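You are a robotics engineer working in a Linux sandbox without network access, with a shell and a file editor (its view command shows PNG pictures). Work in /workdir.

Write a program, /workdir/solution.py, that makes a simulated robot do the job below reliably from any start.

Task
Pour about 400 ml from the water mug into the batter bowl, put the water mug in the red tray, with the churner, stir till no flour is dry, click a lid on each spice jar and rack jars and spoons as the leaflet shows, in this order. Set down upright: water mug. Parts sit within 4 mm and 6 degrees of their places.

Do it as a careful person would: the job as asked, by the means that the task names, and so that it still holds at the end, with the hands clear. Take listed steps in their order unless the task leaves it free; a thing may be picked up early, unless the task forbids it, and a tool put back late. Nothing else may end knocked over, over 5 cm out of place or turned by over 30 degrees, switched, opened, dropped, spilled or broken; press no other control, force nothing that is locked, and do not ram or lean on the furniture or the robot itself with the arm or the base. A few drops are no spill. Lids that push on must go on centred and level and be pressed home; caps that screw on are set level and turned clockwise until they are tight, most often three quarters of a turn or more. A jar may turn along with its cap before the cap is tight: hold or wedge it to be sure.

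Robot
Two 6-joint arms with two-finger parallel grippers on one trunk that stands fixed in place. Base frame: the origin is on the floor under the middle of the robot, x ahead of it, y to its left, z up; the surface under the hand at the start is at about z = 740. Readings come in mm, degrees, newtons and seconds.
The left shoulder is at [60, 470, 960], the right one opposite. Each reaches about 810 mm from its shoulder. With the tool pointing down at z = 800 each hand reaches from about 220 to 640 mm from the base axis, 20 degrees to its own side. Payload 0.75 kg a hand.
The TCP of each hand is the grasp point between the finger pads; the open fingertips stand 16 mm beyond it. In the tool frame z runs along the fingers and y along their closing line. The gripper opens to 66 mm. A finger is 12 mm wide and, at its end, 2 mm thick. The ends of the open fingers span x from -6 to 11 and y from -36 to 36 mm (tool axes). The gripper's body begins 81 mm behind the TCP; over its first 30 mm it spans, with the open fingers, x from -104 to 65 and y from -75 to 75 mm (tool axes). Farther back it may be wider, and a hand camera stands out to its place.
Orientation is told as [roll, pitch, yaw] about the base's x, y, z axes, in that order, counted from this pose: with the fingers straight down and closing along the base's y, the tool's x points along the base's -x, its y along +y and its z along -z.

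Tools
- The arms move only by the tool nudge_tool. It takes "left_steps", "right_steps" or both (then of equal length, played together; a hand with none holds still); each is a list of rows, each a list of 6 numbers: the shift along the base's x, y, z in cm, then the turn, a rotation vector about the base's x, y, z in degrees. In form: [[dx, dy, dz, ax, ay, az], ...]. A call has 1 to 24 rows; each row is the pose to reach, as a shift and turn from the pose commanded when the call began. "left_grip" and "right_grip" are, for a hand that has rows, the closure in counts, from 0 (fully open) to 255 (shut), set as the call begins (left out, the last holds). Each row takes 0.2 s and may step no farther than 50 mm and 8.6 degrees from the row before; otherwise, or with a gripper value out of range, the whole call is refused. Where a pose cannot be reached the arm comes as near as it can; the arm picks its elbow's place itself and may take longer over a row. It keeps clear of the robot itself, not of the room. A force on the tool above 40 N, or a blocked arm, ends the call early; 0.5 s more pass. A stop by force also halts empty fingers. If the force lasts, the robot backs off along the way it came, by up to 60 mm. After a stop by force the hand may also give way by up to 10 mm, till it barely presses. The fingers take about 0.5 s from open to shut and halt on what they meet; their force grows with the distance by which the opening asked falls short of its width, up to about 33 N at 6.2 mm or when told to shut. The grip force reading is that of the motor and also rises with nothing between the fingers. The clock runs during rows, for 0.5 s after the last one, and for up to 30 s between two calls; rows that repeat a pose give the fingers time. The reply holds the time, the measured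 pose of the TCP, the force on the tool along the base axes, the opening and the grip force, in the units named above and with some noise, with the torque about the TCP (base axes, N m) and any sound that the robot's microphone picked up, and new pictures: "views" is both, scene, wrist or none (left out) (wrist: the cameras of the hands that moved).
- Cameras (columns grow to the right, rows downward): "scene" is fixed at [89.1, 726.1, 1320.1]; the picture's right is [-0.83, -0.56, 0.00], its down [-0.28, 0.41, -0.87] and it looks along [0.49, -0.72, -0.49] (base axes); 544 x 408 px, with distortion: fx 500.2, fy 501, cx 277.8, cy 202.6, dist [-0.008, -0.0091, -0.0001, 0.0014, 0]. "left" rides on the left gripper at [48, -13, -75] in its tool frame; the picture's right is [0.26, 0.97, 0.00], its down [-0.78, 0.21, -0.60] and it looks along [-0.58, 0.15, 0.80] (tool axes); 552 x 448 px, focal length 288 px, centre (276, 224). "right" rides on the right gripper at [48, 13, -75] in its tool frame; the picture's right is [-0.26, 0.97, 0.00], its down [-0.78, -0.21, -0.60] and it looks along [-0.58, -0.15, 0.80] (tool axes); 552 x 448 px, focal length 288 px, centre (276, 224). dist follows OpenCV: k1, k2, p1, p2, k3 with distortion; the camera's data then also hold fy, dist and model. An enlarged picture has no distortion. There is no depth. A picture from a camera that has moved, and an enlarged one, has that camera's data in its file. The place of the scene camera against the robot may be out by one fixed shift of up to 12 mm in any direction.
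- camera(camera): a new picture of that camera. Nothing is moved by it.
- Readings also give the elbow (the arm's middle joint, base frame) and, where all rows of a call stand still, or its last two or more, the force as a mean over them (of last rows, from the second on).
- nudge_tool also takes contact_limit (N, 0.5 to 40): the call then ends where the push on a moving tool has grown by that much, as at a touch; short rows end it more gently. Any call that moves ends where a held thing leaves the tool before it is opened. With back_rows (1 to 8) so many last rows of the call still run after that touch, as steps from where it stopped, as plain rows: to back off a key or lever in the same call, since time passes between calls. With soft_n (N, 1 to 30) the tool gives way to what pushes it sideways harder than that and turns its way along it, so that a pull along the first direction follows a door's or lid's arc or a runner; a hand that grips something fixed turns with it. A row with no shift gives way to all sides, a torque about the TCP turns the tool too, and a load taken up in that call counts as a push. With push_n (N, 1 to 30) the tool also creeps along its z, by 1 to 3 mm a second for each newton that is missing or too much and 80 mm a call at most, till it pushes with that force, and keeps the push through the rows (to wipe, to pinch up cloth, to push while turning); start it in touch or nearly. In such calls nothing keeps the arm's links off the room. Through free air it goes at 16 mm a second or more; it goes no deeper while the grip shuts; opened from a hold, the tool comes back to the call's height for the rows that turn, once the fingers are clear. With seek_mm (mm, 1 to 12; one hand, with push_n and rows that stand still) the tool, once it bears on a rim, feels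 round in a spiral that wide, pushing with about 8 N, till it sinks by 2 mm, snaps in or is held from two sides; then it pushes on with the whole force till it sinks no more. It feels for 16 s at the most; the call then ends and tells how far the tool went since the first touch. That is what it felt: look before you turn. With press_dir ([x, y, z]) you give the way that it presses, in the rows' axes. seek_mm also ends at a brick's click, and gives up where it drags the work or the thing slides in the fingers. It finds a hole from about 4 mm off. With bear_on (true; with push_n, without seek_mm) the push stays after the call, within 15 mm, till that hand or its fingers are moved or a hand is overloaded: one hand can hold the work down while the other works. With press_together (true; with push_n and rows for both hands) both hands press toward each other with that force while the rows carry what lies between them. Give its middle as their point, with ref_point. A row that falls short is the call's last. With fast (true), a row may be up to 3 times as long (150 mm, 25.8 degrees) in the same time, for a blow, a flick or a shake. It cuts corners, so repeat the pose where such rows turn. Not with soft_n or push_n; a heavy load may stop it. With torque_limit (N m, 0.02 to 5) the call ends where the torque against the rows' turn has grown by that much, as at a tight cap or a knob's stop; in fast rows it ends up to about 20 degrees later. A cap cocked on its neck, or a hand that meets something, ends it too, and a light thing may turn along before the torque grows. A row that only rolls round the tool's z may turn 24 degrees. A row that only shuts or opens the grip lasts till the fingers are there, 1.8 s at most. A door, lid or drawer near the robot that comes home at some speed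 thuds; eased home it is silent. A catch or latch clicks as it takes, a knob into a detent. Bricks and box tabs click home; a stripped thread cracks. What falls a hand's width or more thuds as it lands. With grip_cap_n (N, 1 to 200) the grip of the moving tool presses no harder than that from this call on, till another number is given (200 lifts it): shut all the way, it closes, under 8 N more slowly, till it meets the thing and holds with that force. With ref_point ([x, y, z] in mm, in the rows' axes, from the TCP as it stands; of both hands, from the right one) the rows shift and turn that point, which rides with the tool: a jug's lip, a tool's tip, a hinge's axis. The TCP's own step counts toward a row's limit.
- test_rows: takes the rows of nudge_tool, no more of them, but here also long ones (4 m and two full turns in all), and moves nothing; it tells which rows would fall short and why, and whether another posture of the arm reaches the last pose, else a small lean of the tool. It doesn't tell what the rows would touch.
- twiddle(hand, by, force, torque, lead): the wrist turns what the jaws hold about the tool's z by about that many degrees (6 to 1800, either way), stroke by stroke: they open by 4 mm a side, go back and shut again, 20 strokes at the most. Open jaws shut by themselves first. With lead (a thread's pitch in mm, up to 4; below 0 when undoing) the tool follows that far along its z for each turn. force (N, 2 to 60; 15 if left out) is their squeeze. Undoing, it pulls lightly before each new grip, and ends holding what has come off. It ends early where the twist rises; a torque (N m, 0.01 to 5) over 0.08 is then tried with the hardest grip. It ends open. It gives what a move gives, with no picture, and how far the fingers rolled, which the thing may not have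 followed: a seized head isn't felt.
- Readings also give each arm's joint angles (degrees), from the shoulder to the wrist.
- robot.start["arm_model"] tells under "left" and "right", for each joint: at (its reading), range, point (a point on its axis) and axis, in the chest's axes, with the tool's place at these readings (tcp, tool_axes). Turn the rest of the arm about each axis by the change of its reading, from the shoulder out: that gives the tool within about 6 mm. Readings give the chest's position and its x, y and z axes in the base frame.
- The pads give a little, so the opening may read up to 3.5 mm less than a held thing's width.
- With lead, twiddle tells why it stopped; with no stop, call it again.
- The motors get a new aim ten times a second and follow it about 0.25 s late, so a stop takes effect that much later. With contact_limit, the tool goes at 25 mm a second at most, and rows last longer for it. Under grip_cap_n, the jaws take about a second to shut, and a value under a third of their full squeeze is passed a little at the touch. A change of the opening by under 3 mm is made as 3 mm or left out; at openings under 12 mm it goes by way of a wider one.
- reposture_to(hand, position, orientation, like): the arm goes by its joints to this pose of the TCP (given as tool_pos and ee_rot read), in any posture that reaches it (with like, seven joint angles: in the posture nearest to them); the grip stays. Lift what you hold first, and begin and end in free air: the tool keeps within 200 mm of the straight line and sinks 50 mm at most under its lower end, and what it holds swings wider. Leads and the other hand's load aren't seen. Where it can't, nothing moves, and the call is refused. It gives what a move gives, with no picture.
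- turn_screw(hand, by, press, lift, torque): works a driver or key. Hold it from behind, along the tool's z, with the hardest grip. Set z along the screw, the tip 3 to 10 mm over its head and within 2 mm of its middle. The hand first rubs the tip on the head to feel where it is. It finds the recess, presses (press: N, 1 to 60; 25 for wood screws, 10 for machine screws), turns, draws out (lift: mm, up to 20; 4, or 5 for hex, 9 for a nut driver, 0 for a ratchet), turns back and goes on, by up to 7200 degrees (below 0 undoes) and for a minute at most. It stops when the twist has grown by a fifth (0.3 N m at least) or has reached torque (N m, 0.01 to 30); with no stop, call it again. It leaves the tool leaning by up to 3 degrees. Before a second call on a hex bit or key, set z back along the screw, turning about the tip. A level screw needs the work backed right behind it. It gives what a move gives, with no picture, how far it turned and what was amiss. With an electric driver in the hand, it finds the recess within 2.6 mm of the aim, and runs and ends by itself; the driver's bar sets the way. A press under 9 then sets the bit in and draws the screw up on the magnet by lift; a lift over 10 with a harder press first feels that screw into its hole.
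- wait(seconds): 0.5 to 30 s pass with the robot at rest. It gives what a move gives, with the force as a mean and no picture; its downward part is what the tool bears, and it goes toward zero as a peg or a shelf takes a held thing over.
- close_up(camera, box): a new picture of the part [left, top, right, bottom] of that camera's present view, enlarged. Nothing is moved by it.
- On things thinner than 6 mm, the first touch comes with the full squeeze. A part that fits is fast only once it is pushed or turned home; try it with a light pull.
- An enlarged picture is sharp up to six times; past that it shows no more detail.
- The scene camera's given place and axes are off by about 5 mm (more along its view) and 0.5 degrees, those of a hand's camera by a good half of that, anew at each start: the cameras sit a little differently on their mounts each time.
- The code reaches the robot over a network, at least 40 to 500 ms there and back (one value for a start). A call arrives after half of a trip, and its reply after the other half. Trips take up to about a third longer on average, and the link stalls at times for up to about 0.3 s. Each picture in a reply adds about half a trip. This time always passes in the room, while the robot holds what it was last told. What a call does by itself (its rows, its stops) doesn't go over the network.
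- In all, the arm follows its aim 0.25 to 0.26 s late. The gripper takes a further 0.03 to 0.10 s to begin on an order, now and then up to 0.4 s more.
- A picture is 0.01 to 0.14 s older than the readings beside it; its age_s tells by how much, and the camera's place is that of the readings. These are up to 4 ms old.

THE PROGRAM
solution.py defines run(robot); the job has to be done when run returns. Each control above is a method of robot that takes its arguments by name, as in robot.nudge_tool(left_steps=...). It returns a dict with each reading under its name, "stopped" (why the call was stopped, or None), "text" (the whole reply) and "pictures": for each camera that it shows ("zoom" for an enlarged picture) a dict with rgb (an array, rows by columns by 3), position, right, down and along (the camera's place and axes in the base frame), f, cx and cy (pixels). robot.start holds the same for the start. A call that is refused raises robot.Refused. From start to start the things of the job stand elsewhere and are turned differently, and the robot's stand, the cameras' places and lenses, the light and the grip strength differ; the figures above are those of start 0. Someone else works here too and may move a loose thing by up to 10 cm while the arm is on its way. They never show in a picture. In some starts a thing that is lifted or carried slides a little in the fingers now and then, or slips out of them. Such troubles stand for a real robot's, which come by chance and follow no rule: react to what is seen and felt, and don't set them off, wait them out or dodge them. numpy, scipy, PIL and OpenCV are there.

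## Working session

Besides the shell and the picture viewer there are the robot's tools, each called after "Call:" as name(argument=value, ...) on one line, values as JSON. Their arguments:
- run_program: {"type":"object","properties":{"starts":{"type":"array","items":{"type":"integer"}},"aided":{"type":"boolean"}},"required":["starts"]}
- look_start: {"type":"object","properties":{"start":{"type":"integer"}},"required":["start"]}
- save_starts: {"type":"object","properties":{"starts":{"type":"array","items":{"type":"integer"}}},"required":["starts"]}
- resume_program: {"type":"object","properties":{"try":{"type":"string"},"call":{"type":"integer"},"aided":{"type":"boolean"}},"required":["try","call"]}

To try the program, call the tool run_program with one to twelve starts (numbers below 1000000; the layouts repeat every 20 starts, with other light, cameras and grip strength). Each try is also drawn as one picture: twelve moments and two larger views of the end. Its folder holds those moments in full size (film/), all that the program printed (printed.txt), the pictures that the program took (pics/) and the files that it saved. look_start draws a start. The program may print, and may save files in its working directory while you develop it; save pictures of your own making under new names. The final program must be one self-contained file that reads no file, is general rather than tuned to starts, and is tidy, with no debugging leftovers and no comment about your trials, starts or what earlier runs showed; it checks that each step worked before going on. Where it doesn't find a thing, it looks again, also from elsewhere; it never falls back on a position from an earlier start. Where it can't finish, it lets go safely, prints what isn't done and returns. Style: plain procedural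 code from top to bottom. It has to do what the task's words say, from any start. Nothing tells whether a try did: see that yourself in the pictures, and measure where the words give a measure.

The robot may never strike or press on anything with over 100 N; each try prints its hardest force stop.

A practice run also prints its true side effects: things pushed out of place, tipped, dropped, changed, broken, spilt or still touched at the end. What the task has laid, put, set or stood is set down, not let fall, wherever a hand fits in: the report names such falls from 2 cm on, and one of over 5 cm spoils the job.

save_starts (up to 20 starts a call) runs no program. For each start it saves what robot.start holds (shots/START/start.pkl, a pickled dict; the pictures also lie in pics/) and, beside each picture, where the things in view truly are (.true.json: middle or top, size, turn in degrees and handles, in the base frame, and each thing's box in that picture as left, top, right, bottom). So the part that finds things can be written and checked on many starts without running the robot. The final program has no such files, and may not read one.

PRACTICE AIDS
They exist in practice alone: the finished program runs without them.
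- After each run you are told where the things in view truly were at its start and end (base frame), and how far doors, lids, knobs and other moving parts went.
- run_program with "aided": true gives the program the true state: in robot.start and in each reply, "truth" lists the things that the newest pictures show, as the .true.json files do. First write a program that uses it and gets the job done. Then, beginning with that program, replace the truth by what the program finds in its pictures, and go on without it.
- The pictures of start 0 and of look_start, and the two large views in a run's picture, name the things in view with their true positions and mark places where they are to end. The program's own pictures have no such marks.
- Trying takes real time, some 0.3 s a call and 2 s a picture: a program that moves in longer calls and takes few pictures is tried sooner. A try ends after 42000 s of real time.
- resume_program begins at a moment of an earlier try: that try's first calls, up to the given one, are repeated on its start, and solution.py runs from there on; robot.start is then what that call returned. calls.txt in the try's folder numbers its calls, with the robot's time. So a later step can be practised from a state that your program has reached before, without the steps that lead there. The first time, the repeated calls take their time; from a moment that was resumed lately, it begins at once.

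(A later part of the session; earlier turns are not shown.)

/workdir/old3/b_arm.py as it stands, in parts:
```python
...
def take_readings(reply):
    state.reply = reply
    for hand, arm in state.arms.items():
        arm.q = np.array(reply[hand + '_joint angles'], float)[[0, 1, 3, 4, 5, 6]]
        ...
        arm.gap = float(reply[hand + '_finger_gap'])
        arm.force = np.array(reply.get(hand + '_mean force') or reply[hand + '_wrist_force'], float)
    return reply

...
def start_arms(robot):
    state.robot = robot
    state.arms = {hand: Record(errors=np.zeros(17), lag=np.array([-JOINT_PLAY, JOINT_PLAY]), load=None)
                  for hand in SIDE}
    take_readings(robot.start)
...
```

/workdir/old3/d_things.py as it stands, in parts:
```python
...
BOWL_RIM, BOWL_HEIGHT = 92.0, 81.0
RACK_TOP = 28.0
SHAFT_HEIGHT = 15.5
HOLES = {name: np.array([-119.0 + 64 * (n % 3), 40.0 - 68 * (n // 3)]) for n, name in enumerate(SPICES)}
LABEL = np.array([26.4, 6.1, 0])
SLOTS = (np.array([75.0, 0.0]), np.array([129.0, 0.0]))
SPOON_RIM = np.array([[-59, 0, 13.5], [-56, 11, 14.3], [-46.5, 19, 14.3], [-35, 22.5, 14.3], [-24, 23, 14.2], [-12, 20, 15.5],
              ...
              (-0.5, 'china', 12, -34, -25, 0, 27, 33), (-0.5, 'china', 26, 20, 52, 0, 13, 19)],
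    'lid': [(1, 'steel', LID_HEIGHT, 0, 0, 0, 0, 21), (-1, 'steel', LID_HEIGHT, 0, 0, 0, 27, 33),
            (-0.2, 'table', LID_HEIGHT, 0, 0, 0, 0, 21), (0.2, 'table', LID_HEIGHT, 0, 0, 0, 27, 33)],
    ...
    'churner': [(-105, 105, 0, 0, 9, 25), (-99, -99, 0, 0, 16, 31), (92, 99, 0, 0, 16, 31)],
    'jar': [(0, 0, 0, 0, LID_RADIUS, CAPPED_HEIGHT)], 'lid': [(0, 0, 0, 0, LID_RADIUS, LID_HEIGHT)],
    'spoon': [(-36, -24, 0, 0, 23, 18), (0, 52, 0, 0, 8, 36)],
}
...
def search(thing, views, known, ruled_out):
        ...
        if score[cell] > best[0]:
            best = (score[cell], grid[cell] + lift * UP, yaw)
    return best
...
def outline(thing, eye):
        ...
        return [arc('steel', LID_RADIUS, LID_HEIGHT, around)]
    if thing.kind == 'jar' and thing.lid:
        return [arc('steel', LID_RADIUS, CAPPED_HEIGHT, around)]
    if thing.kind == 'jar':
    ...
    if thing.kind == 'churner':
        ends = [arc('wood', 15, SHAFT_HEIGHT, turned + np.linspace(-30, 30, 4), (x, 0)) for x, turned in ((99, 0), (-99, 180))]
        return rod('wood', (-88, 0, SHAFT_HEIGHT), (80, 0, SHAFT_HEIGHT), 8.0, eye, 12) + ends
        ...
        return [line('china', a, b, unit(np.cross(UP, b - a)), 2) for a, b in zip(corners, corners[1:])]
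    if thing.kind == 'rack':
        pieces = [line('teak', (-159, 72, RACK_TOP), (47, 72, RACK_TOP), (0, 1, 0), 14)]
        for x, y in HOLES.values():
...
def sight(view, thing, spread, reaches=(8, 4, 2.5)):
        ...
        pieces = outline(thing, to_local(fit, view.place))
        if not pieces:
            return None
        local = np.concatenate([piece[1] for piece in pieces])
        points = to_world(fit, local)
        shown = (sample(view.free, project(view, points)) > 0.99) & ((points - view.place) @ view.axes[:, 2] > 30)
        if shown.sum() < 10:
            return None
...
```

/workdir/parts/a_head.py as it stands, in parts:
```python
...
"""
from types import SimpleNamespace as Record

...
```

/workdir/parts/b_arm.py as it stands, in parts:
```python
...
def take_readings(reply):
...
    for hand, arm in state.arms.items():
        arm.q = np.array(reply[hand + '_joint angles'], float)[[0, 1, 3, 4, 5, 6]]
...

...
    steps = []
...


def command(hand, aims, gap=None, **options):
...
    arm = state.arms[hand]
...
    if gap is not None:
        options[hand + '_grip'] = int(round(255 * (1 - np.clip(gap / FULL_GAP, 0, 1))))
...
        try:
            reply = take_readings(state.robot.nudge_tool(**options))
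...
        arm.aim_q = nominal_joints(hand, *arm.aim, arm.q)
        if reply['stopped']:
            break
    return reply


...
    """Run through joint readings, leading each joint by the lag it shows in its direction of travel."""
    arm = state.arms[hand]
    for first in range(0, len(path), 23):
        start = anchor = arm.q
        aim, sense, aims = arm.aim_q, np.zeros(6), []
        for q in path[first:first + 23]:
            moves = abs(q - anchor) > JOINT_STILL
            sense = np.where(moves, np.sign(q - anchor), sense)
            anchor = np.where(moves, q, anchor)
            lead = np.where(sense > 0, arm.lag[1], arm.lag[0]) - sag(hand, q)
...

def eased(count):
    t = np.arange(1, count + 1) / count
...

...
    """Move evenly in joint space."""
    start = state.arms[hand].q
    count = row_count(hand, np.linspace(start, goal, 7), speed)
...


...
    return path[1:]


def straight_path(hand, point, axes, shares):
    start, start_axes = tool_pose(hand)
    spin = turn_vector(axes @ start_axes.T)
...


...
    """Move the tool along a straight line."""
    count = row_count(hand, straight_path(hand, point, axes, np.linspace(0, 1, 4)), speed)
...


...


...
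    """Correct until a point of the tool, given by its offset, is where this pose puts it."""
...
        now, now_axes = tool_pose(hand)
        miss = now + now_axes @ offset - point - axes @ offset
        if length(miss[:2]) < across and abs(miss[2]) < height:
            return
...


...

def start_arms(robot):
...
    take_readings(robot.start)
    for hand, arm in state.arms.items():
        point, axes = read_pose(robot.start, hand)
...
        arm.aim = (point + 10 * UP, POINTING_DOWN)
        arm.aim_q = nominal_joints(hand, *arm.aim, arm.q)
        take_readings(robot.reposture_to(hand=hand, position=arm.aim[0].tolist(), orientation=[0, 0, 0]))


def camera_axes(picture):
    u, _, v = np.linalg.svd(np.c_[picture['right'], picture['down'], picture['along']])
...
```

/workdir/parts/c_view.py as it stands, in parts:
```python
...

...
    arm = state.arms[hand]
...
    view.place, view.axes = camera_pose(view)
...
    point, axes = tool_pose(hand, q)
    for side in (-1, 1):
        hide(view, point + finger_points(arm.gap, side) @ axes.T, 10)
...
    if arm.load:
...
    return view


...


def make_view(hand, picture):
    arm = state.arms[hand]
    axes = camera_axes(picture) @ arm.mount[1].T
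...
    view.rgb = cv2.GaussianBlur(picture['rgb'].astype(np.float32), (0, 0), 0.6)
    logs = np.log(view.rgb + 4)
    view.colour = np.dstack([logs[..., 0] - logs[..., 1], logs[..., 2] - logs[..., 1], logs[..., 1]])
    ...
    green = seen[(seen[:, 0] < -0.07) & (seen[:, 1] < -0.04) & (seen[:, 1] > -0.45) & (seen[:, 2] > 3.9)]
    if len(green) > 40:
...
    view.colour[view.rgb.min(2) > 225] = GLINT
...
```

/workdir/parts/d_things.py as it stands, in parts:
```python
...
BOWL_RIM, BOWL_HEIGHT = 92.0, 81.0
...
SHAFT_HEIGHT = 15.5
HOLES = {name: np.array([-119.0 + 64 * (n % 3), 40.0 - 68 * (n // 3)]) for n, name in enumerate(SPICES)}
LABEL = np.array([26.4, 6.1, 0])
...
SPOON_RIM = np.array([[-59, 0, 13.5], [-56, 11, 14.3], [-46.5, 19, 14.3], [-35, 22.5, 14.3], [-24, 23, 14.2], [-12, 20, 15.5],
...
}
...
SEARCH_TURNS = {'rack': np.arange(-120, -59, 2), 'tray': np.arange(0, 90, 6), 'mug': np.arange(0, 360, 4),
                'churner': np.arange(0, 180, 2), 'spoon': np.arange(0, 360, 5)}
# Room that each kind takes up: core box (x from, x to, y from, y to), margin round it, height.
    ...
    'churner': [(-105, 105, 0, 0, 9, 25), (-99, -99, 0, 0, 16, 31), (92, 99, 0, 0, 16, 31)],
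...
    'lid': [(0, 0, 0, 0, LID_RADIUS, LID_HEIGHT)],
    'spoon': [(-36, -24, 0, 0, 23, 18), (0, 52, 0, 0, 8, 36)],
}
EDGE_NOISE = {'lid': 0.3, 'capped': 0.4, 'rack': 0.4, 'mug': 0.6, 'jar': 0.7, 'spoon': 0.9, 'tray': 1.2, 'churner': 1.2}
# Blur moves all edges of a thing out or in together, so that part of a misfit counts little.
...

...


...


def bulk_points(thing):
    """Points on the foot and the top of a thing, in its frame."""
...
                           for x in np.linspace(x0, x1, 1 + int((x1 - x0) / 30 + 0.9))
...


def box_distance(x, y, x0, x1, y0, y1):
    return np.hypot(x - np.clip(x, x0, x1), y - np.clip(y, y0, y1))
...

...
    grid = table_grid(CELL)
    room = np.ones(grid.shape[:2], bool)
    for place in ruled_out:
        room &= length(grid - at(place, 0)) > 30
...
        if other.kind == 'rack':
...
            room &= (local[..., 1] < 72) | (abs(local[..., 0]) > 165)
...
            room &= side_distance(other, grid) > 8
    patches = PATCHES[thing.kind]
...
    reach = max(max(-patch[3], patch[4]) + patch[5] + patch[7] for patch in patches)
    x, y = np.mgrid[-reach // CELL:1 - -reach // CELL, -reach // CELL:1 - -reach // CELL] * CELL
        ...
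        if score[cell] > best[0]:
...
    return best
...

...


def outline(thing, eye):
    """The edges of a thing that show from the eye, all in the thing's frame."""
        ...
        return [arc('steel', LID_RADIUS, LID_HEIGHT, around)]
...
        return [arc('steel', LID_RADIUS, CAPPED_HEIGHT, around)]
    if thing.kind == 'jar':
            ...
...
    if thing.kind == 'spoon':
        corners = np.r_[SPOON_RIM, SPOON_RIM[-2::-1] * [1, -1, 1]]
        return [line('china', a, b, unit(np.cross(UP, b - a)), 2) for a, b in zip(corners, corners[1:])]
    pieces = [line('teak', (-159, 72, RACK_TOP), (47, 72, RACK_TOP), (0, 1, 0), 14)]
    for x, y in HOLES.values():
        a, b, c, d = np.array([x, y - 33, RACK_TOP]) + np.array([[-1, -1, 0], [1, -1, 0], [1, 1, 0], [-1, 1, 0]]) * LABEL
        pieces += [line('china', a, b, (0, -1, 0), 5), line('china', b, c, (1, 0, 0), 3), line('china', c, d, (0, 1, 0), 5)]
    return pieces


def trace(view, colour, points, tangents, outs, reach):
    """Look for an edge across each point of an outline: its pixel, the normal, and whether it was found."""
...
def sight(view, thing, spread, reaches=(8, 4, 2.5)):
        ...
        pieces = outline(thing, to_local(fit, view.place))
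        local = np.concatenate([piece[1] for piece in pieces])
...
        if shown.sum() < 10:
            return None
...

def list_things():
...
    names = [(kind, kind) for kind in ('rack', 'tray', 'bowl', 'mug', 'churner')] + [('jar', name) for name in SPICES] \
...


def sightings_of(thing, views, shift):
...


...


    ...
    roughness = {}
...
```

View /workdir/view/a.png

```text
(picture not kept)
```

```bash
cd /workdir; mkdir -p old3; cp parts/* old3/
python - <<'E'
import re
def sub(path, old, new):
    s=open(path).read(); assert s.count(old)==1,(path,old[:40],s.count(old)); open(path,'w').write(s.replace(old,new))
def between(path, a, b, new):
    s=open(path).read(); i=s.index(a); j=s.index(b,i) if b else len(s); open(path,'w').write(s[:i]+new+s[j:])
B='parts/b_arm.py'
sub(B,"""    state.reply = reply
""","""    state.snaps += 'snap' in reply['text'].partition('heard')[2]
""")
sub(B,"""        arm.force = np.array(reply.get(hand + '_mean force') or reply[hand + '_wrist_force'], float)
""","")
between(B,"def command(","def eased(",'''def in_steps(poses):
    """The poses after the first, with more put in wherever a step is too long for one row."""
    steps = []
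    for (point, axes), (next_point, next_axes) in zip(poses, poses[1:]):
        spin = turn_vector(next_axes @ axes.T)
        count = int(max(length(next_point - point) / 47, length(spin) / 8.2)) + 1
        steps += [(point + t * (next_point - point), turn(t * spin) @ axes) for t in np.arange(1, count + 1) / count]
    return steps


def command(hand, aims, gap=None, **options):
    """Send joint aims as rows, and the opening of the fingers with them."""
    arm = state.arms[hand]
    poses = in_steps([arm.aim] + [nominal_pose(hand, q) for q in aims])
    if gap is not None:
        options[hand + '_grip'] = int(round(255 * (1 - np.clip(gap / FULL_GAP, 0, 1))))
    for first in range(0, len(poses), 24):
        (point, axes), part = arm.aim, poses[first:first + 24]
        options[hand + '_steps'] = [np.r_[(p - point) / 10, turn_vector(r @ axes.T)].tolist() for p, r in part]
        try:
            reply = take_readings(state.robot.nudge_tool(**options))
        except state.robot.Refused as refusal:
            raise Trouble('a move of the %s arm was refused: %s' % (hand, refusal))
        arm.aim = read_pose(reply, hand) if reply['stopped'] else part[-1]
        arm.aim_q = nominal_joints(hand, *arm.aim, arm.q)
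        if reply['stopped']:
            break
    return reply


def follow(hand, path, in_touch=False):
    """Run through joint readings, leading each joint by the lag it shows in its direction of travel."""
    arm = state.arms[hand]
    for first in range(0, len(path), 23):
        start = anchor = arm.q
        aim, sense, aims = arm.aim_q, np.zeros(6), []
        for q in path[first:first + 23]:
            moves = abs(q - anchor) > JOINT_STILL
            sense = np.where(moves, np.sign(q - anchor), sense)
            anchor = np.where(moves, q, anchor)
            lead = np.where(sense > 0, arm.lag[1], arm.lag[0]) - sag(hand, q)
            aim = np.where(sense != 0, q + lead, aim)
            aims.append(aim)
        reply = command(hand, aims + [aim])
        if reply['stopped']:
            raise Trouble('the %s arm was stopped: %s' % (hand, reply['stopped']))
        if not in_touch:
            miss = np.clip(q - arm.q, -0.8, 0.8) * (sense != 0)
            weight = np.where(abs(q - start) > 1, 0.5, 0.7)
            arm.lag += weight * miss * np.array([np.where(sense < 0, 1, 0.4), np.where(sense > 0, 1, 0.4)])
            arm.lag[1] = np.maximum(arm.lag[1], arm.lag[0] + JOINT_PLAY * 0.6)


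''')
between(B,"def swing(","def start_arms(",'''def swing(hand, goal, speed=1.0):
    """Move evenly in joint space."""
    start = state.arms[hand].q
    count = row_count(hand, np.linspace(start, goal, 7), speed)
    follow(hand, [start + t * (goal - start) for t in eased(count)])


def joint_path(hand, poses, near):
    """Joint readings for a run of tool poses, each next to the one before."""
    path = [near]
    for point, axes in poses:
        path.append(joints_for(hand, point, axes, path[-1]))
    return path[1:]


def straight_path(hand, point, axes, shares):
    start, start_axes = tool_pose(hand)
    spin = turn_vector(axes @ start_axes.T)
    return joint_path(hand, [(start + t * (point - start), turn(t * spin) @ start_axes) for t in shares], state.arms[hand].q)


def slide(hand, point, axes, speed=1.0, in_touch=False):
    """Move the tool along a straight line."""
    count = row_count(hand, straight_path(hand, point, axes, np.linspace(0, 1, 4)), speed)
    follow(hand, straight_path(hand, point, axes, eased(count)), in_touch)


def step_to(hand, point, axes, in_touch=False):
    follow(hand, [joints_for(hand, point, axes, state.arms[hand].q)], in_touch)


def settle(hand, point, axes, across, height, offset=np.zeros(3)):
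    """Correct until a point of the tool, given by its offset, is where this pose puts it."""
    for _ in range(6):
        now, now_axes = tool_pose(hand)
        miss = now + now_axes @ offset - point - axes @ offset
        if length(miss[:2]) < across and abs(miss[2]) < height:
            return
        step_to(hand, point, axes)


def set_gap(hand, gap):
    """Work the fingers, the arm at rest. Gives the opening they come to."""
    arm = state.arms[hand]
    command(hand, [arm.aim_q] * 4, gap=gap)
    return arm.gap


def bear_down(hand, force, rest):
    """Push straight down at the TCP, by aiming each joint beyond the aim `rest` that it had at the touch."""
    arm = state.arms[hand]
    levers = slopes(lambda q: nominal_pose(hand, q)[0], arm.q, 0.01)[1]
    goal = rest + np.degrees(levers.T @ (-force * UP)) / 1000 / JOINT_STIFFNESS
    command(hand, [arm.aim_q + t * (goal - arm.aim_q) for t in (0.3, 0.6, 0.85, 1, 1, 1)])


''')
between(B,"def start_arms(","def camera_axes(",'''def start_arms(robot):
    state.robot, state.snaps = robot, 0
    state.arms = {hand: Record(errors=np.zeros(17), lag=np.array([-JOINT_PLAY, JOINT_PLAY]), load=None)
                  for hand in SIDE}
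    take_readings(robot.start)
    for hand, arm in state.arms.items():
        point, axes = read_pose(robot.start, hand)
        arm.lens = robot.start['pictures'][hand]
        arm.mount = (axes.T @ (arm.lens['position'] - point), axes.T @ camera_axes(arm.lens))
        arm.aim = (point + 10 * UP, POINTING_DOWN)
        arm.aim_q = nominal_joints(hand, *arm.aim, arm.q)
        take_readings(robot.reposture_to(hand=hand, position=arm.aim[0].tolist(), orientation=[0, 0, 0]))


''')
C='parts/c_view.py'
between(C,"def make_view(","    logs = np.log",'''def blank_view(hand, q, lens):
    """A hand camera's view without its picture; `free` marks the pixels that fingers and load leave."""
    arm = state.arms[hand]
    view = Record(hand=hand, q=q, f=lens['f'], centre=np.array([lens['cx'], lens['cy']]), sightings=[])
    view.place, view.axes = camera_pose(view)
    view.free = np.pad(np.ones(np.array(lens['rgb'].shape[:2]) - 6, np.float32), 3)
    point, axes = tool_pose(hand, q)
    for side in (-1, 1):
        hide(view, point + finger_points(arm.gap, side) @ axes.T, 10)
    view.past_fingers = view.free.copy()
    if arm.load:
        hide(view, point + to_world(arm.grasp, bulk_points(arm.load)) @ axes.T, 8)
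    return view


def shows(view, points):
    return (sample(view.free, project(view, points)) > 0.99) & ((points - view.place) @ view.axes[:, 2] > 30)


def make_view(hand, picture):
    arm = state.arms[hand]
    axes = camera_axes(picture) @ arm.mount[1].T
    view = blank_view(hand, nominal_joints(hand, picture['position'] - axes @ arm.mount[0], axes, arm.q), picture)
    view.rgb = cv2.GaussianBlur(picture['rgb'].astype(np.float32), (0, 0), 0.6)
''')
sub(C,"""    if len(green) > 40:
        state.table_colour[hand] = np.median(green, axis=0)
    view.colour -= state.table_colour[hand]""","""    if len(green) > 40:
        arm.table_colour = np.median(green, axis=0)
    view.colour -= arm.table_colour""")
sub(B,"""    state.arms = {hand: Record(errors=np.zeros(17), lag=np.array([-JOINT_PLAY, JOINT_PLAY]), load=None)
                  for hand in SIDE}""","""    state.arms = {hand: Record(errors=np.zeros(17), lag=np.array([-JOINT_PLAY, JOINT_PLAY]), load=None,
                               table_colour=np.array([-0.19, -0.13, 5.0])) for hand in SIDE}""")
T='parts/d_things.py'
sub(T,"""RACK_TOP = 28.0
""","""RACK_TOP, RACK_FLOOR = 28.0, 10.0
TRAY_FLOOR = 5.0
""")
sub(T,"SLOTS = (np.array([75.0, 0.0]), np.array([129.0, 0.0]))","SLOTS = (np.array([74.5, 0.0]), np.array([128.0, 0.0]))\nCHURNER_ENDS = {-1: ((-114, 9), (-104, 15.5)), 1: ((114, 13), (111, 15.5))}  # rings: x and radius")
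between(T,"    'lid': [(1, 'steel'","SEARCH_TURNS","""}
for kind, top in (('lid', LID_HEIGHT), ('capped', CAPPED_HEIGHT)):
    PATCHES[kind] = [(1, 'steel', top, 0, 0, 0, 0, 21), (-1, 'steel', top, 0, 0, 0, 27, 33),
                     (-0.2, 'table', top, 0, 0, 0, 0, 21), (0.2, 'table', top, 0, 0, 0, 27, 33)]
""")
sub(T,"""    'jar': [(0, 0, 0, 0, LID_RADIUS, CAPPED_HEIGHT)], 'lid': [(0, 0, 0, 0, LID_RADIUS, LID_HEIGHT)],
""","""    'jar': [(0, 0, 0, 0, JAR_RADIUS, JAR_HEIGHT)], 'capped': [(0, 0, 0, 0, LID_RADIUS, CAPPED_HEIGHT)],
    'lid': [(0, 0, 0, 0, LID_RADIUS, LID_HEIGHT)],
""")
sub(T,"EDGE_NOISE = {'lid': 0.3,","EDGE_NOISE = {'lid': 0.3, 'capped': 0.4,")
sub(T,"""def box_distance(""",'''def known_things(*but):
    return [thing for thing in state.things if thing.status == 'known' and not any(thing is other for other in but)]


def posed(thing, origin, axes):
    """A stand-in for a thing in another pose."""
    return Record(**{**vars(thing), 'origin': origin, 'axes': axes})


def bulk_points(thing):
    """Points on the foot and the top of a thing, in its frame."""
    around = np.array([direction(angle) for angle in range(0, 360, 45)])
    return np.concatenate([np.array([x, y, z]) + margin * around for x0, x1, y0, y1, margin, top in BULK[thing.kind]
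                           for x in np.linspace(x0, x1, 1 + int((x1 - x0) / 30 + 0.9))
                           for y in np.linspace(y0, y1, 1 + int((y1 - y0) / 30 + 0.9)) for z in (0, top)])


def box_distance(''')
between(T,"def search(","    reach = max(",'''def search(thing, views, ruled_out):
    """The best match for a thing on the table, outside the known ones: score, place and yaw."""
    grid = table_grid(CELL)
    room = np.ones(grid.shape[:2], bool)
    for place in ruled_out:
        room &= length(grid - at(place, 0)) > 30
    for other in known_things():
        if other.kind == 'rack':
            local = to_local(state.leaflet or other, grid)
            room &= (local[..., 1] < 72) | (abs(local[..., 0]) > 165)
        if other is not thing.support and other.support is not thing:
            room &= side_distance(other, grid) > 8
    patches = PATCHES[thing.kind]
    maps = {key: plan_view(views, key[0] or thing.name, key[1]) for key in {patch[1:3] for patch in patches}}
''')
sub(T,"best = (score[cell], grid[cell] + lift * UP, yaw)","best = (score[cell], grid[cell], yaw)")
sub(T,"""def outline(thing, eye):""",'''def round_end(colour, rings, end, eye):
    """The tip of a turned shaft that lies along x, as seen from the eye."""
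    points = np.array([(x, radius * np.cos(a), SHAFT_HEIGHT + radius * np.sin(a))
                       for x, radius in rings for a in np.radians(np.arange(0, 360, 5))])
    ray = unit(points.mean(0) - eye)
    aside = unit(np.cross(ray, (end, 0, 0)))
    outs = np.array([np.cos(a) * np.cross(aside, ray) + np.sin(a) * aside for a in np.radians(np.linspace(-45, 45, 7))])
    return colour, points[(points @ outs.T).argmax(0)], np.cross(ray, outs), outs


def outline(thing, eye):''')
sub(T,"    if thing.kind == 'jar' and thing.lid:\n","    if thing.kind == 'bowl':\n        return [arc(None, BOWL_RIM, BOWL_HEIGHT, around)]\n    if thing.kind == 'capped':\n")
between(T,"        ends = [arc('wood'","    if thing.kind == 'spoon'","""        return rod('wood', (-84, 0, SHAFT_HEIGHT), (76, 0, SHAFT_HEIGHT), 7.5, eye, 12) \\
            + [round_end('wood', rings, end, eye) for end, rings in CHURNER_ENDS.items()]
""")
between(T,"    if thing.kind == 'rack':\n        pieces","def trace(","""    pieces = [line('teak', (-159, 72, RACK_TOP), (47, 72, RACK_TOP), (0, 1, 0), 14)]
    for x, y in HOLES.values():
        a, b, c, d = np.array([x, y - 33, RACK_TOP]) + np.array([[-1, -1, 0], [1, -1, 0], [1, 1, 0], [-1, 1, 0]]) * LABEL
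        pieces += [line('china', a, b, (0, -1, 0), 5), line('china', b, c, (1, 0, 0), 3), line('china', c, d, (0, 1, 0), 5)]
    return pieces


""")
sub(T,"""        if not pieces:
            return None
        local = np.concatenate([piece[1] for piece in pieces])
        points = to_world(fit, local)
        shown = (sample(view.free, project(view, points)) > 0.99) & ((points - view.place) @ view.axes[:, 2] > 30)
""","""        local = np.concatenate([piece[1] for piece in pieces])
        shown = shows(view, to_world(fit, local))
""")
between(T,"def list_things(",None,'''def list_things():
    """Each thing is 'lost' till its place is 'known'; it may then be 'held', and a lid on its jar is 'used'."""
    names = [(kind, kind) for kind in ('rack', 'tray', 'bowl', 'mug', 'churner')] + [('jar', name) for name in SPICES] \\
        + [('spoon', 'spoon %d' % n) for n in (1, 2)] + [('lid', 'lid %d' % n) for n in range(1, 7)]
    state.things = [Record(number=number, kind=kind, name=name, origin=at((0, 0), 0), axes=np.eye(3),
                           status='lost', support=None, home=None) for number, (kind, name) in enumerate(names)]


def sightings_of(thing, views, shift):
    fits = [sight(view, thing, (shift, shift, shift / 2, 0, 0, shift / 2)) for view in views
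            if thing.kind != 'bowl' and unit(view.place - thing.origin)[2] > 0.5]
    return [fit for fit in fits if convincing(fit)]


def match_rim(views, origin, reach, step):
    """Search near a place for the faint rim of the glass bowl: how clearly it shows, and where the bowl stands."""
    shifts = np.arange(-reach, reach + 0.1, step)
    places = origin + np.stack(np.meshgrid(shifts, shifts, [0]), -1).reshape(-1, 1, 3)
    outs = np.array([direction(angle) for angle in range(0, 360, 3)])
    total, count = 0, 20
    for view in views:
        rings = [places + (BOWL_RIM + out) * outs + (BOWL_HEIGHT - 2) * UP for out in (-0.7, 1.3, 3, 5)]
        rim, edge, near, far = (sample(view.rgb, project(view, ring)) for ring in rings)
        shown = shows(view, rings[1])
        total = total + ((np.minimum(length(rim - edge), 14) - np.minimum(length(near - far), 14)) * shown).sum(1)
        count = count + shown.sum(1)
    return (total / count).max(), places[(total / count).argmax(), 0]


def head_first(churner, views):
    """The churner's axes with x toward its head, the end that is fluted."""
    roughness = {}
    for end in (1, -1):
        patch = to_world(churner, [[(end * x, y, 26) for y in np.linspace(-9, 9, 19)] for x in (96, 100, 104)])
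        looks = [sample(view.colour, project(view, patch))[..., 2].mean(0) for view in views
                 if shows(view, patch).all() and unit(view.place - patch[1, 9])[2] > 0.7]
        roughness[end] = np.mean([abs(np.diff(look[::2], 2)).mean() for look in looks] or [np.nan])
    return churner.axes @ rot_z(180 if roughness[-1] > roughness[1] else 0)


def place_things(views):
    """Search the views for all lost things. Gives those that were found."""
    lost = [thing for thing in state.things if thing.status == 'lost']
    for thing in lost:
        ruled_out = []
        if thing.kind == 'bowl' and thing.home:
            clarity, place = match_rim([view for view in views if unit(view.place - thing.origin)[2] > 0.7][:3]
                                       or views[:1], thing.origin, 110, 2)
            if clarity > 1.8:
                thing.origin, thing.status = place, 'known'
        while thing.status == 'lost' and len(ruled_out) < 3:
            score, place, yaw = search(thing, views, ruled_out)
            if score < 0.22:
                break
            ruled_out.append(place)
            trial = posed(thing, place, rot_z(yaw))
            if thing.support and side_distance(thing.support, place) < 0:
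                trial.origin = at(place, thing.origin[2] - TABLE)
            else:
                trial.support = None
            if thing.kind == 'bowl' or sightings_of(trial, views, 8):
                thing.origin, thing.support, thing.status = trial.origin, trial.support, 'known'
                thing.axes = head_first(trial, views) if thing.kind == 'churner' else trial.axes
    return [thing for thing in lost if thing.status == 'known']


def calibrate(views):
    """Find all things in the survey and fit the arms' errors and the places to it."""
    calibrate_roughly(views)
    for _ in range(2):
        list_things()
        place_things(views)
        for shift in (8, 2):
            state.spread = np.diag(np.r_[np.tile(ERROR_SPREAD, 2), np.full(3 * len(state.things), 20)] ** 2)
            for view in views:
                view.sightings = [fit for thing in known_things() for fit in sightings_of(thing, [view], shift)]
            absorb(views)
''')
E
cat > /tmp/c.py <<'E'
exec(open('/workdir/tools/off.py').read())
ims=[]
for s in (1,2,3,4,5,8,9,13):
    T,V,d=pickle.load(open('/workdir/runs/009_start%d/cal.pkl'%s,'rb')); vars(state).update(d); c=the('churner')
    tc=[t for t in T if 'churner' in t['name']][0]['centre']; g=the('rack').origin-[t for t in T if 'rack' in t['name']][0]['centre']
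    F=sightings_of(c,V,8); print(s,'true',to_local(c,tc+g)[:2],'fits',[(round(to_local(c,f.origin)[0]),round(f.match,2)) for f in F if f.shown>.9], d['table_colour'])
E
python /tmp/c.py
```

```text
1 true [10.04  1.19] fits [(-3, np.float64(0.74)), (6, np.float64(0.74)), (-6, np.float64(0.97)), (-2, np.float64(0.89))] {'right': array([-0.17, -0.23,  4.93], dtype=float32), 'left': array([-0.16, -0.24,  5.02], dtype=float32)}
2 true [10.1  -0.48] fits [(7, np.float64(0.82)), (-3, np.float64(0.97)), (0, np.float64(0.95))] {'right': array([-0.14, -0.24,  5.16], dtype=float32), 'left': array([-0.13, -0.26,  5.01], dtype=float32)}
3 true [2.61 1.78] fits [(3, np.float64(0.95))] {'right': array([-0.25, -0.13,  4.98], dtype=float32), 'left': array([-0.24, -0.13,  5.1 ], dtype=float32)}
4 true [0.45 2.54] fits [(1, np.float64(1.0))] {'right': array([-0.13, -0.21,  5.  ], dtype=float32), 'left': array([-0.1 , -0.22,  5.1 ], dtype=float32)}
5 true [ 9.96 -0.8 ] fits [(5, np.float64(0.84)), (1, np.float64(0.89)), (7, np.float64(0.95))] {'right': array([-0.22, -0.22,  4.98], dtype=float32), 'left': array([-0.23, -0.16,  4.9 ], dtype=float32)}
8 true [ 9.12 -1.69] fits [(5, np.float64(0.89)), (6, np.float64(0.92))] {'right': array([-0.11, -0.28,  4.85], dtype=float32), 'left': array([-0.12, -0.23,  4.85], dtype=float32)}
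9 true [ 8.14 -2.48] fits [(2, np.float64(0.83))] {'right': array([-0.17, -0.2 ,  4.96], dtype=float32), 'left': array([-0.15, -0.21,  4.98], dtype=float32)}
13 true [12.05 -3.08] fits [(2, np.float64(0.82)), (6, np.float64(0.84)), (7, np.float64(0.97)), (9, np.float64(0.61)), (-9, np.float64(0.89))] {'right': array([-0.14, -0.26,  4.95], dtype=float32), 'left': array([-0.12, -0.27,  4.9 ], dtype=float32)}
```

```bash
cd /workdir; cat > /tmp/c.py <<'E'
exec(open('/workdir/tools/off.py').read())
ims=[]
for s in (1,2,3,4,5,13):
    T,V,d=pickle.load(open('/workdir/runs/009_start%d/cal.pkl'%s,'rb')); vars(state).update(d); c=the('churner')
    t=[t for t in T if 'churner' in t['name']][0]; tc=t['centre']; g=the('rack').origin-[t for t in T if 'rack' in t['name']][0]['centre']; print(t,g)
    c.origin=at(tc+g,0); x,y=np.meshgrid(np.arange(-140,140,.5),np.arange(-28,28,.5)); P=to_world(c,np.stack([x,y,0*x+15.5],-1))
    W=sorted([v for v in V if shows(v,P).mean()>.85],key=lambda v:-unit(v.place-c.origin)[2])[:2]
    for v in W:
        im=np.clip(sample(v.rgb,project(v,P)),0,255).astype(np.uint8)[...,::-1].copy()
        for k in (-114,114): cv2.line(im,(int((k+140)*2),0),(int((k+140)*2),112),(255,0,0),1)
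        cv2.putText(im,'%d %s'%(s,to_local(c,v.place).round()),(100,15),0,.45,(0,0,0)); ims.append(im)
sheet(ims,2)
E
python /tmp/c.py
```

```text
{'name': 'churner', 'centre': [450.0, 113.0, 756.0], 'size': [31.0, 31.0, 228.0], 'yaw': 2.0, 'tilt': 90, 'foot_top_z': [740.0, 771.0]} [ -2.12  -3.25 -14.  ]
{'name': 'churner', 'centre': [455.0, 106.0, 756.0], 'size': [31.0, 31.0, 228.0], 'yaw': -2.0, 'tilt': 90, 'foot_top_z': [740.0, 771.0]} [  3.95   2.45 -14.  ]
{'name': 'churner', 'centre': [405.0, 246.0, 756.0], 'size': [31.0, 31.0, 228.0], 'yaw': -1.0, 'tilt': 90, 'foot_top_z': [740.0, 771.0]} [  1.08  -2.38 -14.  ]
{'name': 'churner', 'centre': [405.0, 146.0, 756.0], 'size': [31.0, 31.0, 228.0], 'yaw': -1.0, 'tilt': 90, 'foot_top_z': [740.0, 771.0]} [  3.38  -4.48 -14.  ]
{'name': 'churner', 'centre': [365.0, 122.0, 756.0], 'size': [31.0, 31.0, 228.0], 'yaw': 10.0, 'tilt': 90, 'foot_top_z': [740.0, 771.0]} [  0.45   2.88 -14.  ]
{'name': 'churner', 'centre': [417.0, 118.0, 756.0], 'size': [31.0, 31.0, 228.0], 'yaw': -8.0, 'tilt': 90, 'foot_top_z': [740.0, 771.0]} [ -1.27   9.86 -14.  ]
```

View /workdir/view/a.png

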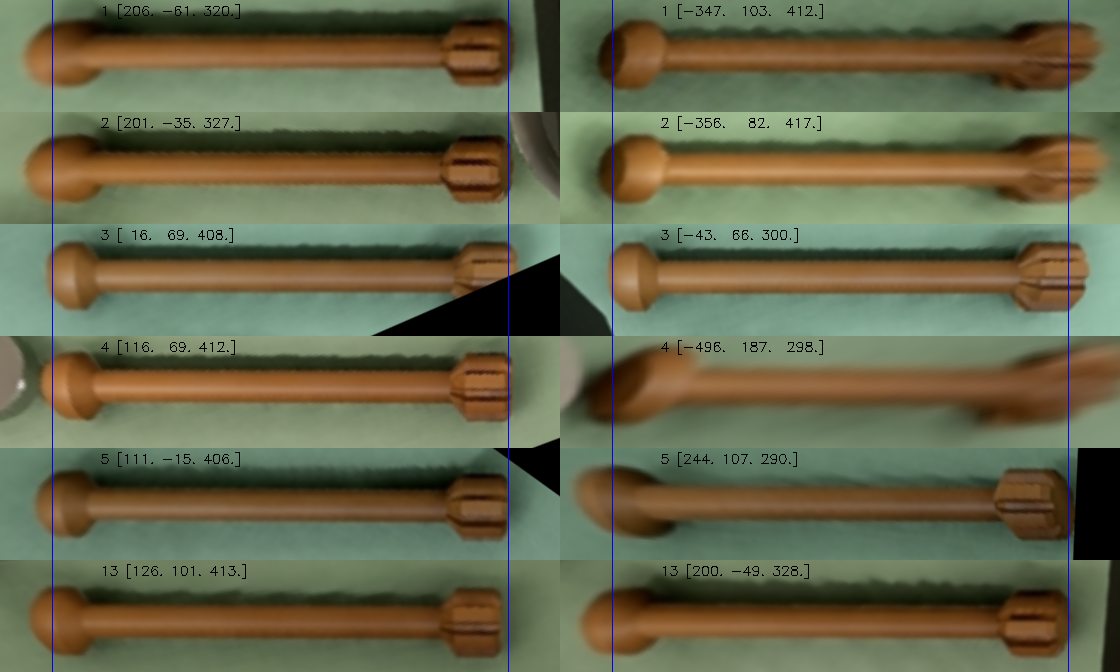

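```bash
cd /workdir; cat > parts/e_plan.py <<'E'

# ------------------------------------------------------------- keeping clear

# Boxes round the rail, the bracket, the camera and the wrist: x from, x to, half width, z from, z to.
HAND_BOXES = ((-36, 36, 75, -111, -81), (-104, -36, 32, -125, -81), (38, 65, 26, -88, -62), (-40, 40, 42, -215, -111))
HAND_POINTS = np.array([(x, y, z) for x0, x1, half, z0, z1 in HAND_BOXES
                        for x in np.linspace(x0, x1, 4) for y in np.linspace(-half, half, 2 + half // 12)
                        for z in np.linspace(z0, z1, 2 + (z1 - z0) // 40)])
FINGER_POINTS = np.array([FINGER[k:k + 4] + t * (FINGER[k + 4:k + 8] - FINGER[k:k + 4])
                          for k in (0, 4) for t in np.linspace(0, 1, 6)]).reshape(-1, 3)
STAND_FRONT = 190.0


def arm_points(hand, path, gap):
    """Points on the hand and forearm, and points on the fingers, all along a path."""
    local = np.concatenate([(FINGER_POINTS + [0, gap / 2, 0]) * [1, side, 1] for side in (-1, 1)])
    body, fingers = [], []
    for q in path:
        point, axes = tool_pose(hand, q)
        body += [point + HAND_POINTS @ axes.T, np.linspace(*links(hand, q)[:2], 8) - 45 * UP]
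        fingers.append(point + local @ axes.T)
    return np.concatenate(body), np.concatenate(fingers)


def clearance(points, things):
    """The least distance of points from these things, the leaflet behind the rack and the robot's stand."""
    least = np.maximum(points[:, 0] - STAND_FRONT + 30, points[:, 2] - TABLE - 130).min()
    if state.leaflet:
        x, y, z = to_local(state.leaflet, points).T
        least = min(least, np.max([(85 + 0.42 * z - y) * 0.92, abs(x + 15) - 245, z - 275], axis=0).min())
    points = points[points[:, 2] < TABLE + MUG_HEIGHT + 40]
    for thing in things if len(points) else ():
        x, y, z = to_local(thing, points).T
        for x0, x1, y0, y1, margin, top in BULK[thing.kind]:
            across, above = box_distance(x, y, x0, x1, y0, y1) - margin, z - top
            least = min(least, np.where((across > 0) & (above > 0), np.hypot(across, above), np.maximum(across, above)).min())
    return least


def path_clearance(hand, path):
    """The least distance of an arm and its load from anything, the table included."""
    arm = state.arms[hand]
    points = list(arm_points(hand, path, arm.gap))
    if arm.load:
        load = to_world(arm.grasp, bulk_points(arm.load))
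        points += [point + load @ axes.T for point, axes in (tool_pose(hand, q) for q in path)]
    points = np.concatenate(points)
    return min(clearance(points, known_things()), points[:, 2].min() - TABLE)


def raised(hand, q, height):
    """The same hand pose lifted to a height, and drawn in as far as that takes."""
    point, axes = tool_pose(hand, q)
    if height <= point[2] - TABLE:
        return q
    for back in range(0, 200, 15):
        lifted = joints_for(hand, at(point, height) - back * direction(azimuth_to(hand, point)), axes, q)
        if within_limits(lifted):
            return lifted
    return q


def forward(axes):
    """The heading at right angles to the closing line, away from the hand's camera."""
    return heading(np.cross(axes[:, 1], UP))


def squared(hand, point, axes):
    """Tool axes turned about the vertical to face away from the shoulder."""
    return rot_z(azimuth_to(hand, point) - forward(axes)) @ axes


def travel(hand, goal):
    """Go to a joint pose by the lowest way that keeps clear. The mug goes slowly and stays upright."""
    arm = state.arms[hand]
    other = 'left' if hand == 'right' else 'right'
    if SIDE[other] * tool_pose(other)[0][1] > -380:
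        park(other)
    with_mug = arm.load is the('mug')
    need = min(22, path_clearance(hand, [arm.q]) - 2, path_clearance(hand, [goal]) - 2)
    far = apart(tool_pose(hand)[0], tool_pose(hand, goal)[0]) > 120
    ways = []
    for height in (0, 130, 165, 200, 240, 280, 330)[far:]:
        tops = [raised(hand, q, height) for q in (arm.q, goal)]
        if with_mug:
            tops[1:1] = [joints_for(hand, point, squared(hand, point, axes))
                         for point, axes in (tool_pose(hand, q) for q in tops)]
        corners = [arm.q] + tops + [goal]
        path = np.concatenate([np.linspace(a, b, 2 + int(abs(a - b).max() / 4)) for a, b in zip(corners, corners[1:])])
        ways.append((path_clearance(hand, path), corners[1:]))
        if ways[-1][0] > need:
            break
    for corner in max(ways, key=lambda way: way[0])[1]:
        if abs(corner - arm.q).max() > 0.7:
            swing(hand, corner, 0.45 if with_mug else 1.0)


def park(hand):
    """Go up and aside, clear of the table's things and of the other arm."""
    swing(hand, raised(hand, state.arms[hand].q, 260))
    swing(hand, joints_for(hand, SHOULDER[hand] + [280, -SIDE[hand] * 30, 90], tool_axes(0)))


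def strain(q):
    """How awkward a posture is for fine work."""
    if not within_limits(q) or abs(q[3]) > 85:
        return np.inf
    return (q[3] / 45) ** 2 + (q[5] / 120) ** 2 + max(0, 48 - q[2]) / 7 + max(0, q[1] - 60) / 4 + max(0, 12 - abs(q[4])) / 6


# ----------------------------------------------------------------- looking

SURVEY = {  # reach, azimuth, height, tilt, roll
    'right': [(350, 25, 310, 20, 90), (330, 35, 230, -25, 60), (380, 20, 270, -25, 30), (410, 40, 230, -15, 15),
              (400, 35, 340, 5, 0), (330, 5, 320, -25, 0), (440, -5, 260, -5, -15), (270, 45, 250, 30, -45),
              (390, 45, 340, 10, -105), (480, 25, 250, 35, -135)],
    'left': [(510, -55, 360, 10, -150), (450, -50, 240, 10, -135), (370, -35, 260, 30, -135), (490, -65, 270, 35, -105),
             (420, -50, 300, -15, -30), (460, -15, 330, 25, 0), (270, -15, 300, 10, 30), (430, -35, 250, -25, 60),
             (450, -15, 240, 40, 105), (500, 0, 300, 30, 150)],
}
WANTED_SHARE = {'rack': 0.55, 'churner': 0.6, 'bowl': 0.85, 'tray': 0.75}


def take_view(hand):
    """A picture from a hand at rest."""
    return make_view(hand, command(hand, [state.arms[hand].aim_q], views='wrist')['pictures'][hand])


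def enlarge(view, point, radius):
    """An enlarged picture of the part of a view round a point."""
    half = radius * view.f / ((point - view.place) @ view.axes[:, 2])
    box = np.clip(project(view, point) + [[-half], [half]], 0, view.free.shape[::-1])
    try:
        reply = state.robot.close_up(camera=view.hand, box=[int(side) for side in box.ravel()])
    except state.robot.Refused:
        return view
    return make_view(view.hand, reply['pictures']['zoom'])


def survey_views(swerve):
    """Pictures of the whole table from the empty hands, with all poses swung aside by an angle."""
    views = []
    for hand in SIDE:
        park(hand)
    for hand, poses in SURVEY.items():
        if not state.arms[hand].load:
            set_gap(hand, FULL_GAP)
            for reach, azimuth, height, tilt, roll in poses:
                point = at(SHOULDER[hand] + reach * direction(azimuth + swerve), height)
                swing(hand, joints_for(hand, point, tool_axes(azimuth + swerve, tilt, roll)))
                views.append(take_view(hand))
            park(hand)
    return views


def survey():
    """Calibrate the arms and find everything, with more pictures as long as something is missing."""
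    views = []
    for swerve in (0, -12, 10):
        views += survey_views(swerve)
        calibrate(views)
        if len(known_things()) == len(state.things):
            break
    for thing in known_things():
        thing.home = Record(origin=thing.origin, axes=thing.axes)
    state.leaflet = the('rack').home


def eye_pose(hand, target, distance, azimuth, tilt, roll=0):
    """Joint readings that put a point into the free middle of the hand's picture."""
    axes = tool_axes(azimuth, tilt, roll)
    return joints_for(hand, target - axes @ [48 - 0.31 * distance, 0, 0.95 * distance - 75], axes)


def views_round(place):
    """Three pictures of the table round a place, from the nearer empty hand."""
    hand = min(SIDE, key=lambda hand: apart(SHOULDER[hand], place) + 999 * bool(state.arms[hand].load))
    if not state.arms[hand].load:
        set_gap(hand, FULL_GAP)
    views = []
    for roll in (-65, 0, 65):
        poses = [eye_pose(hand, at(place, 30), 350, azimuth_to(hand, place), tilt, roll) for tilt in range(-15, 60, 12)]
        for q in [q for q in poses if strain(q) < 4 and path_clearance(hand, [q]) > 30][:1]:
            travel(hand, q)
            views.append(take_view(hand))
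    return views


def find_in(views):
    found = place_things(views) if views else []
    for thing in found:
        loosen(thing, 20, 20)
    for shift in (8, 2) if found else ():
        for view in views:
            view.sightings = [fit for thing in found for fit in sightings_of(thing, [view], shift)]
        absorb(views)
    for thing in found:
        if not thing.home or (thing.kind == 'rack' and apart(thing.origin, thing.home.origin) > 50):
            thing.home = Record(origin=thing.origin, axes=thing.axes)
        state.leaflet = state.leaflet or the('rack').home


def find_lost():
    """Look for what is lost: first where it last was, then all over the table. The rest is 'missing'."""
    for thing in state.things:
        if thing.status == 'lost' and thing.home:
            find_in(views_round(thing.origin))
    for swerve in (5, -8):
        if any(thing.status == 'lost' for thing in state.things):
            find_in(survey_views(swerve))
    for thing in state.things:
        if thing.status == 'lost':
            thing.status = 'missing'


def measure(view, target):
    """Refine a thing's place by a view. False if it does not show about where it was thought to be."""
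    view.sightings = []
    if target.kind == 'bowl':
        clarity, place = match_rim([enlarge(view, at(target.origin, BOWL_HEIGHT), 115)], target.origin, 18, 1)
        if clarity < 2.5:
            return False
        target.origin = place
    else:
        fit = sight(view, target, (8, 8, 1, 0, 0, 5), (20, 10, 5, 3))
        if not convincing(fit):
            return False
        jump = apart(fit.origin, target.origin)
        target.origin, target.axes = at(fit.origin, target.origin[2] - TABLE), fit.axes
        loosen(target, max(0.7, jump), 0.3 if jump < 2 else 3)
        view.sightings = [fit]
    for thing in known_things(target):
        if not thing.support:
            view.sightings += [fit for fit in sightings_of(thing, [view], 3) if apart(fit.origin, thing.origin) < 2.5]
    absorb([view])
    return True


def vantages(hand, target, point, axes):
    """Joint poses near a working pose from which a thing shows well, the best first."""
    arm = state.arms[hand]
    view = blank_view(hand, arm.q, arm.lens)
    with_mug = arm.load is the('mug')
    tilt = np.degrees(np.arccos(-axes[2, 2]))
    edges = to_world(target, np.concatenate([piece[1] for piece in outline(target, 300 * UP)]))
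    choices = []
    for steeper in (0,) if with_mug or tilt < 15 else np.arange(0, tilt + 1, 14):
        turned = turn(steeper * unit(np.cross(UP, axes[:, 2]))) @ axes
        for x, y, z in product((0, -22, -50, 30), (0, -60, 60, -120, 120), (-85, -110, -145, -190, -250)):
            eye = point + turned @ [x, y, z] + (80 * UP if with_mug else 0)
            view.q = joints_for(hand, eye, squared(hand, eye, turned) if with_mug else turned)
            if strain(view.q) < 7:
                view.place, view.axes = camera_pose(view)
                share = min(shows(view, edges).mean() / WANTED_SHARE.get(target.kind, 0.95), 1)
                slant = max(0, 0.8 - unit(view.place - edges.mean(0))[2])
                choices.append((length(eye - point) / 120 + abs(y) / 100 + steeper / 50 + 6 * slant - 5 * share, view.q))
    tried = []
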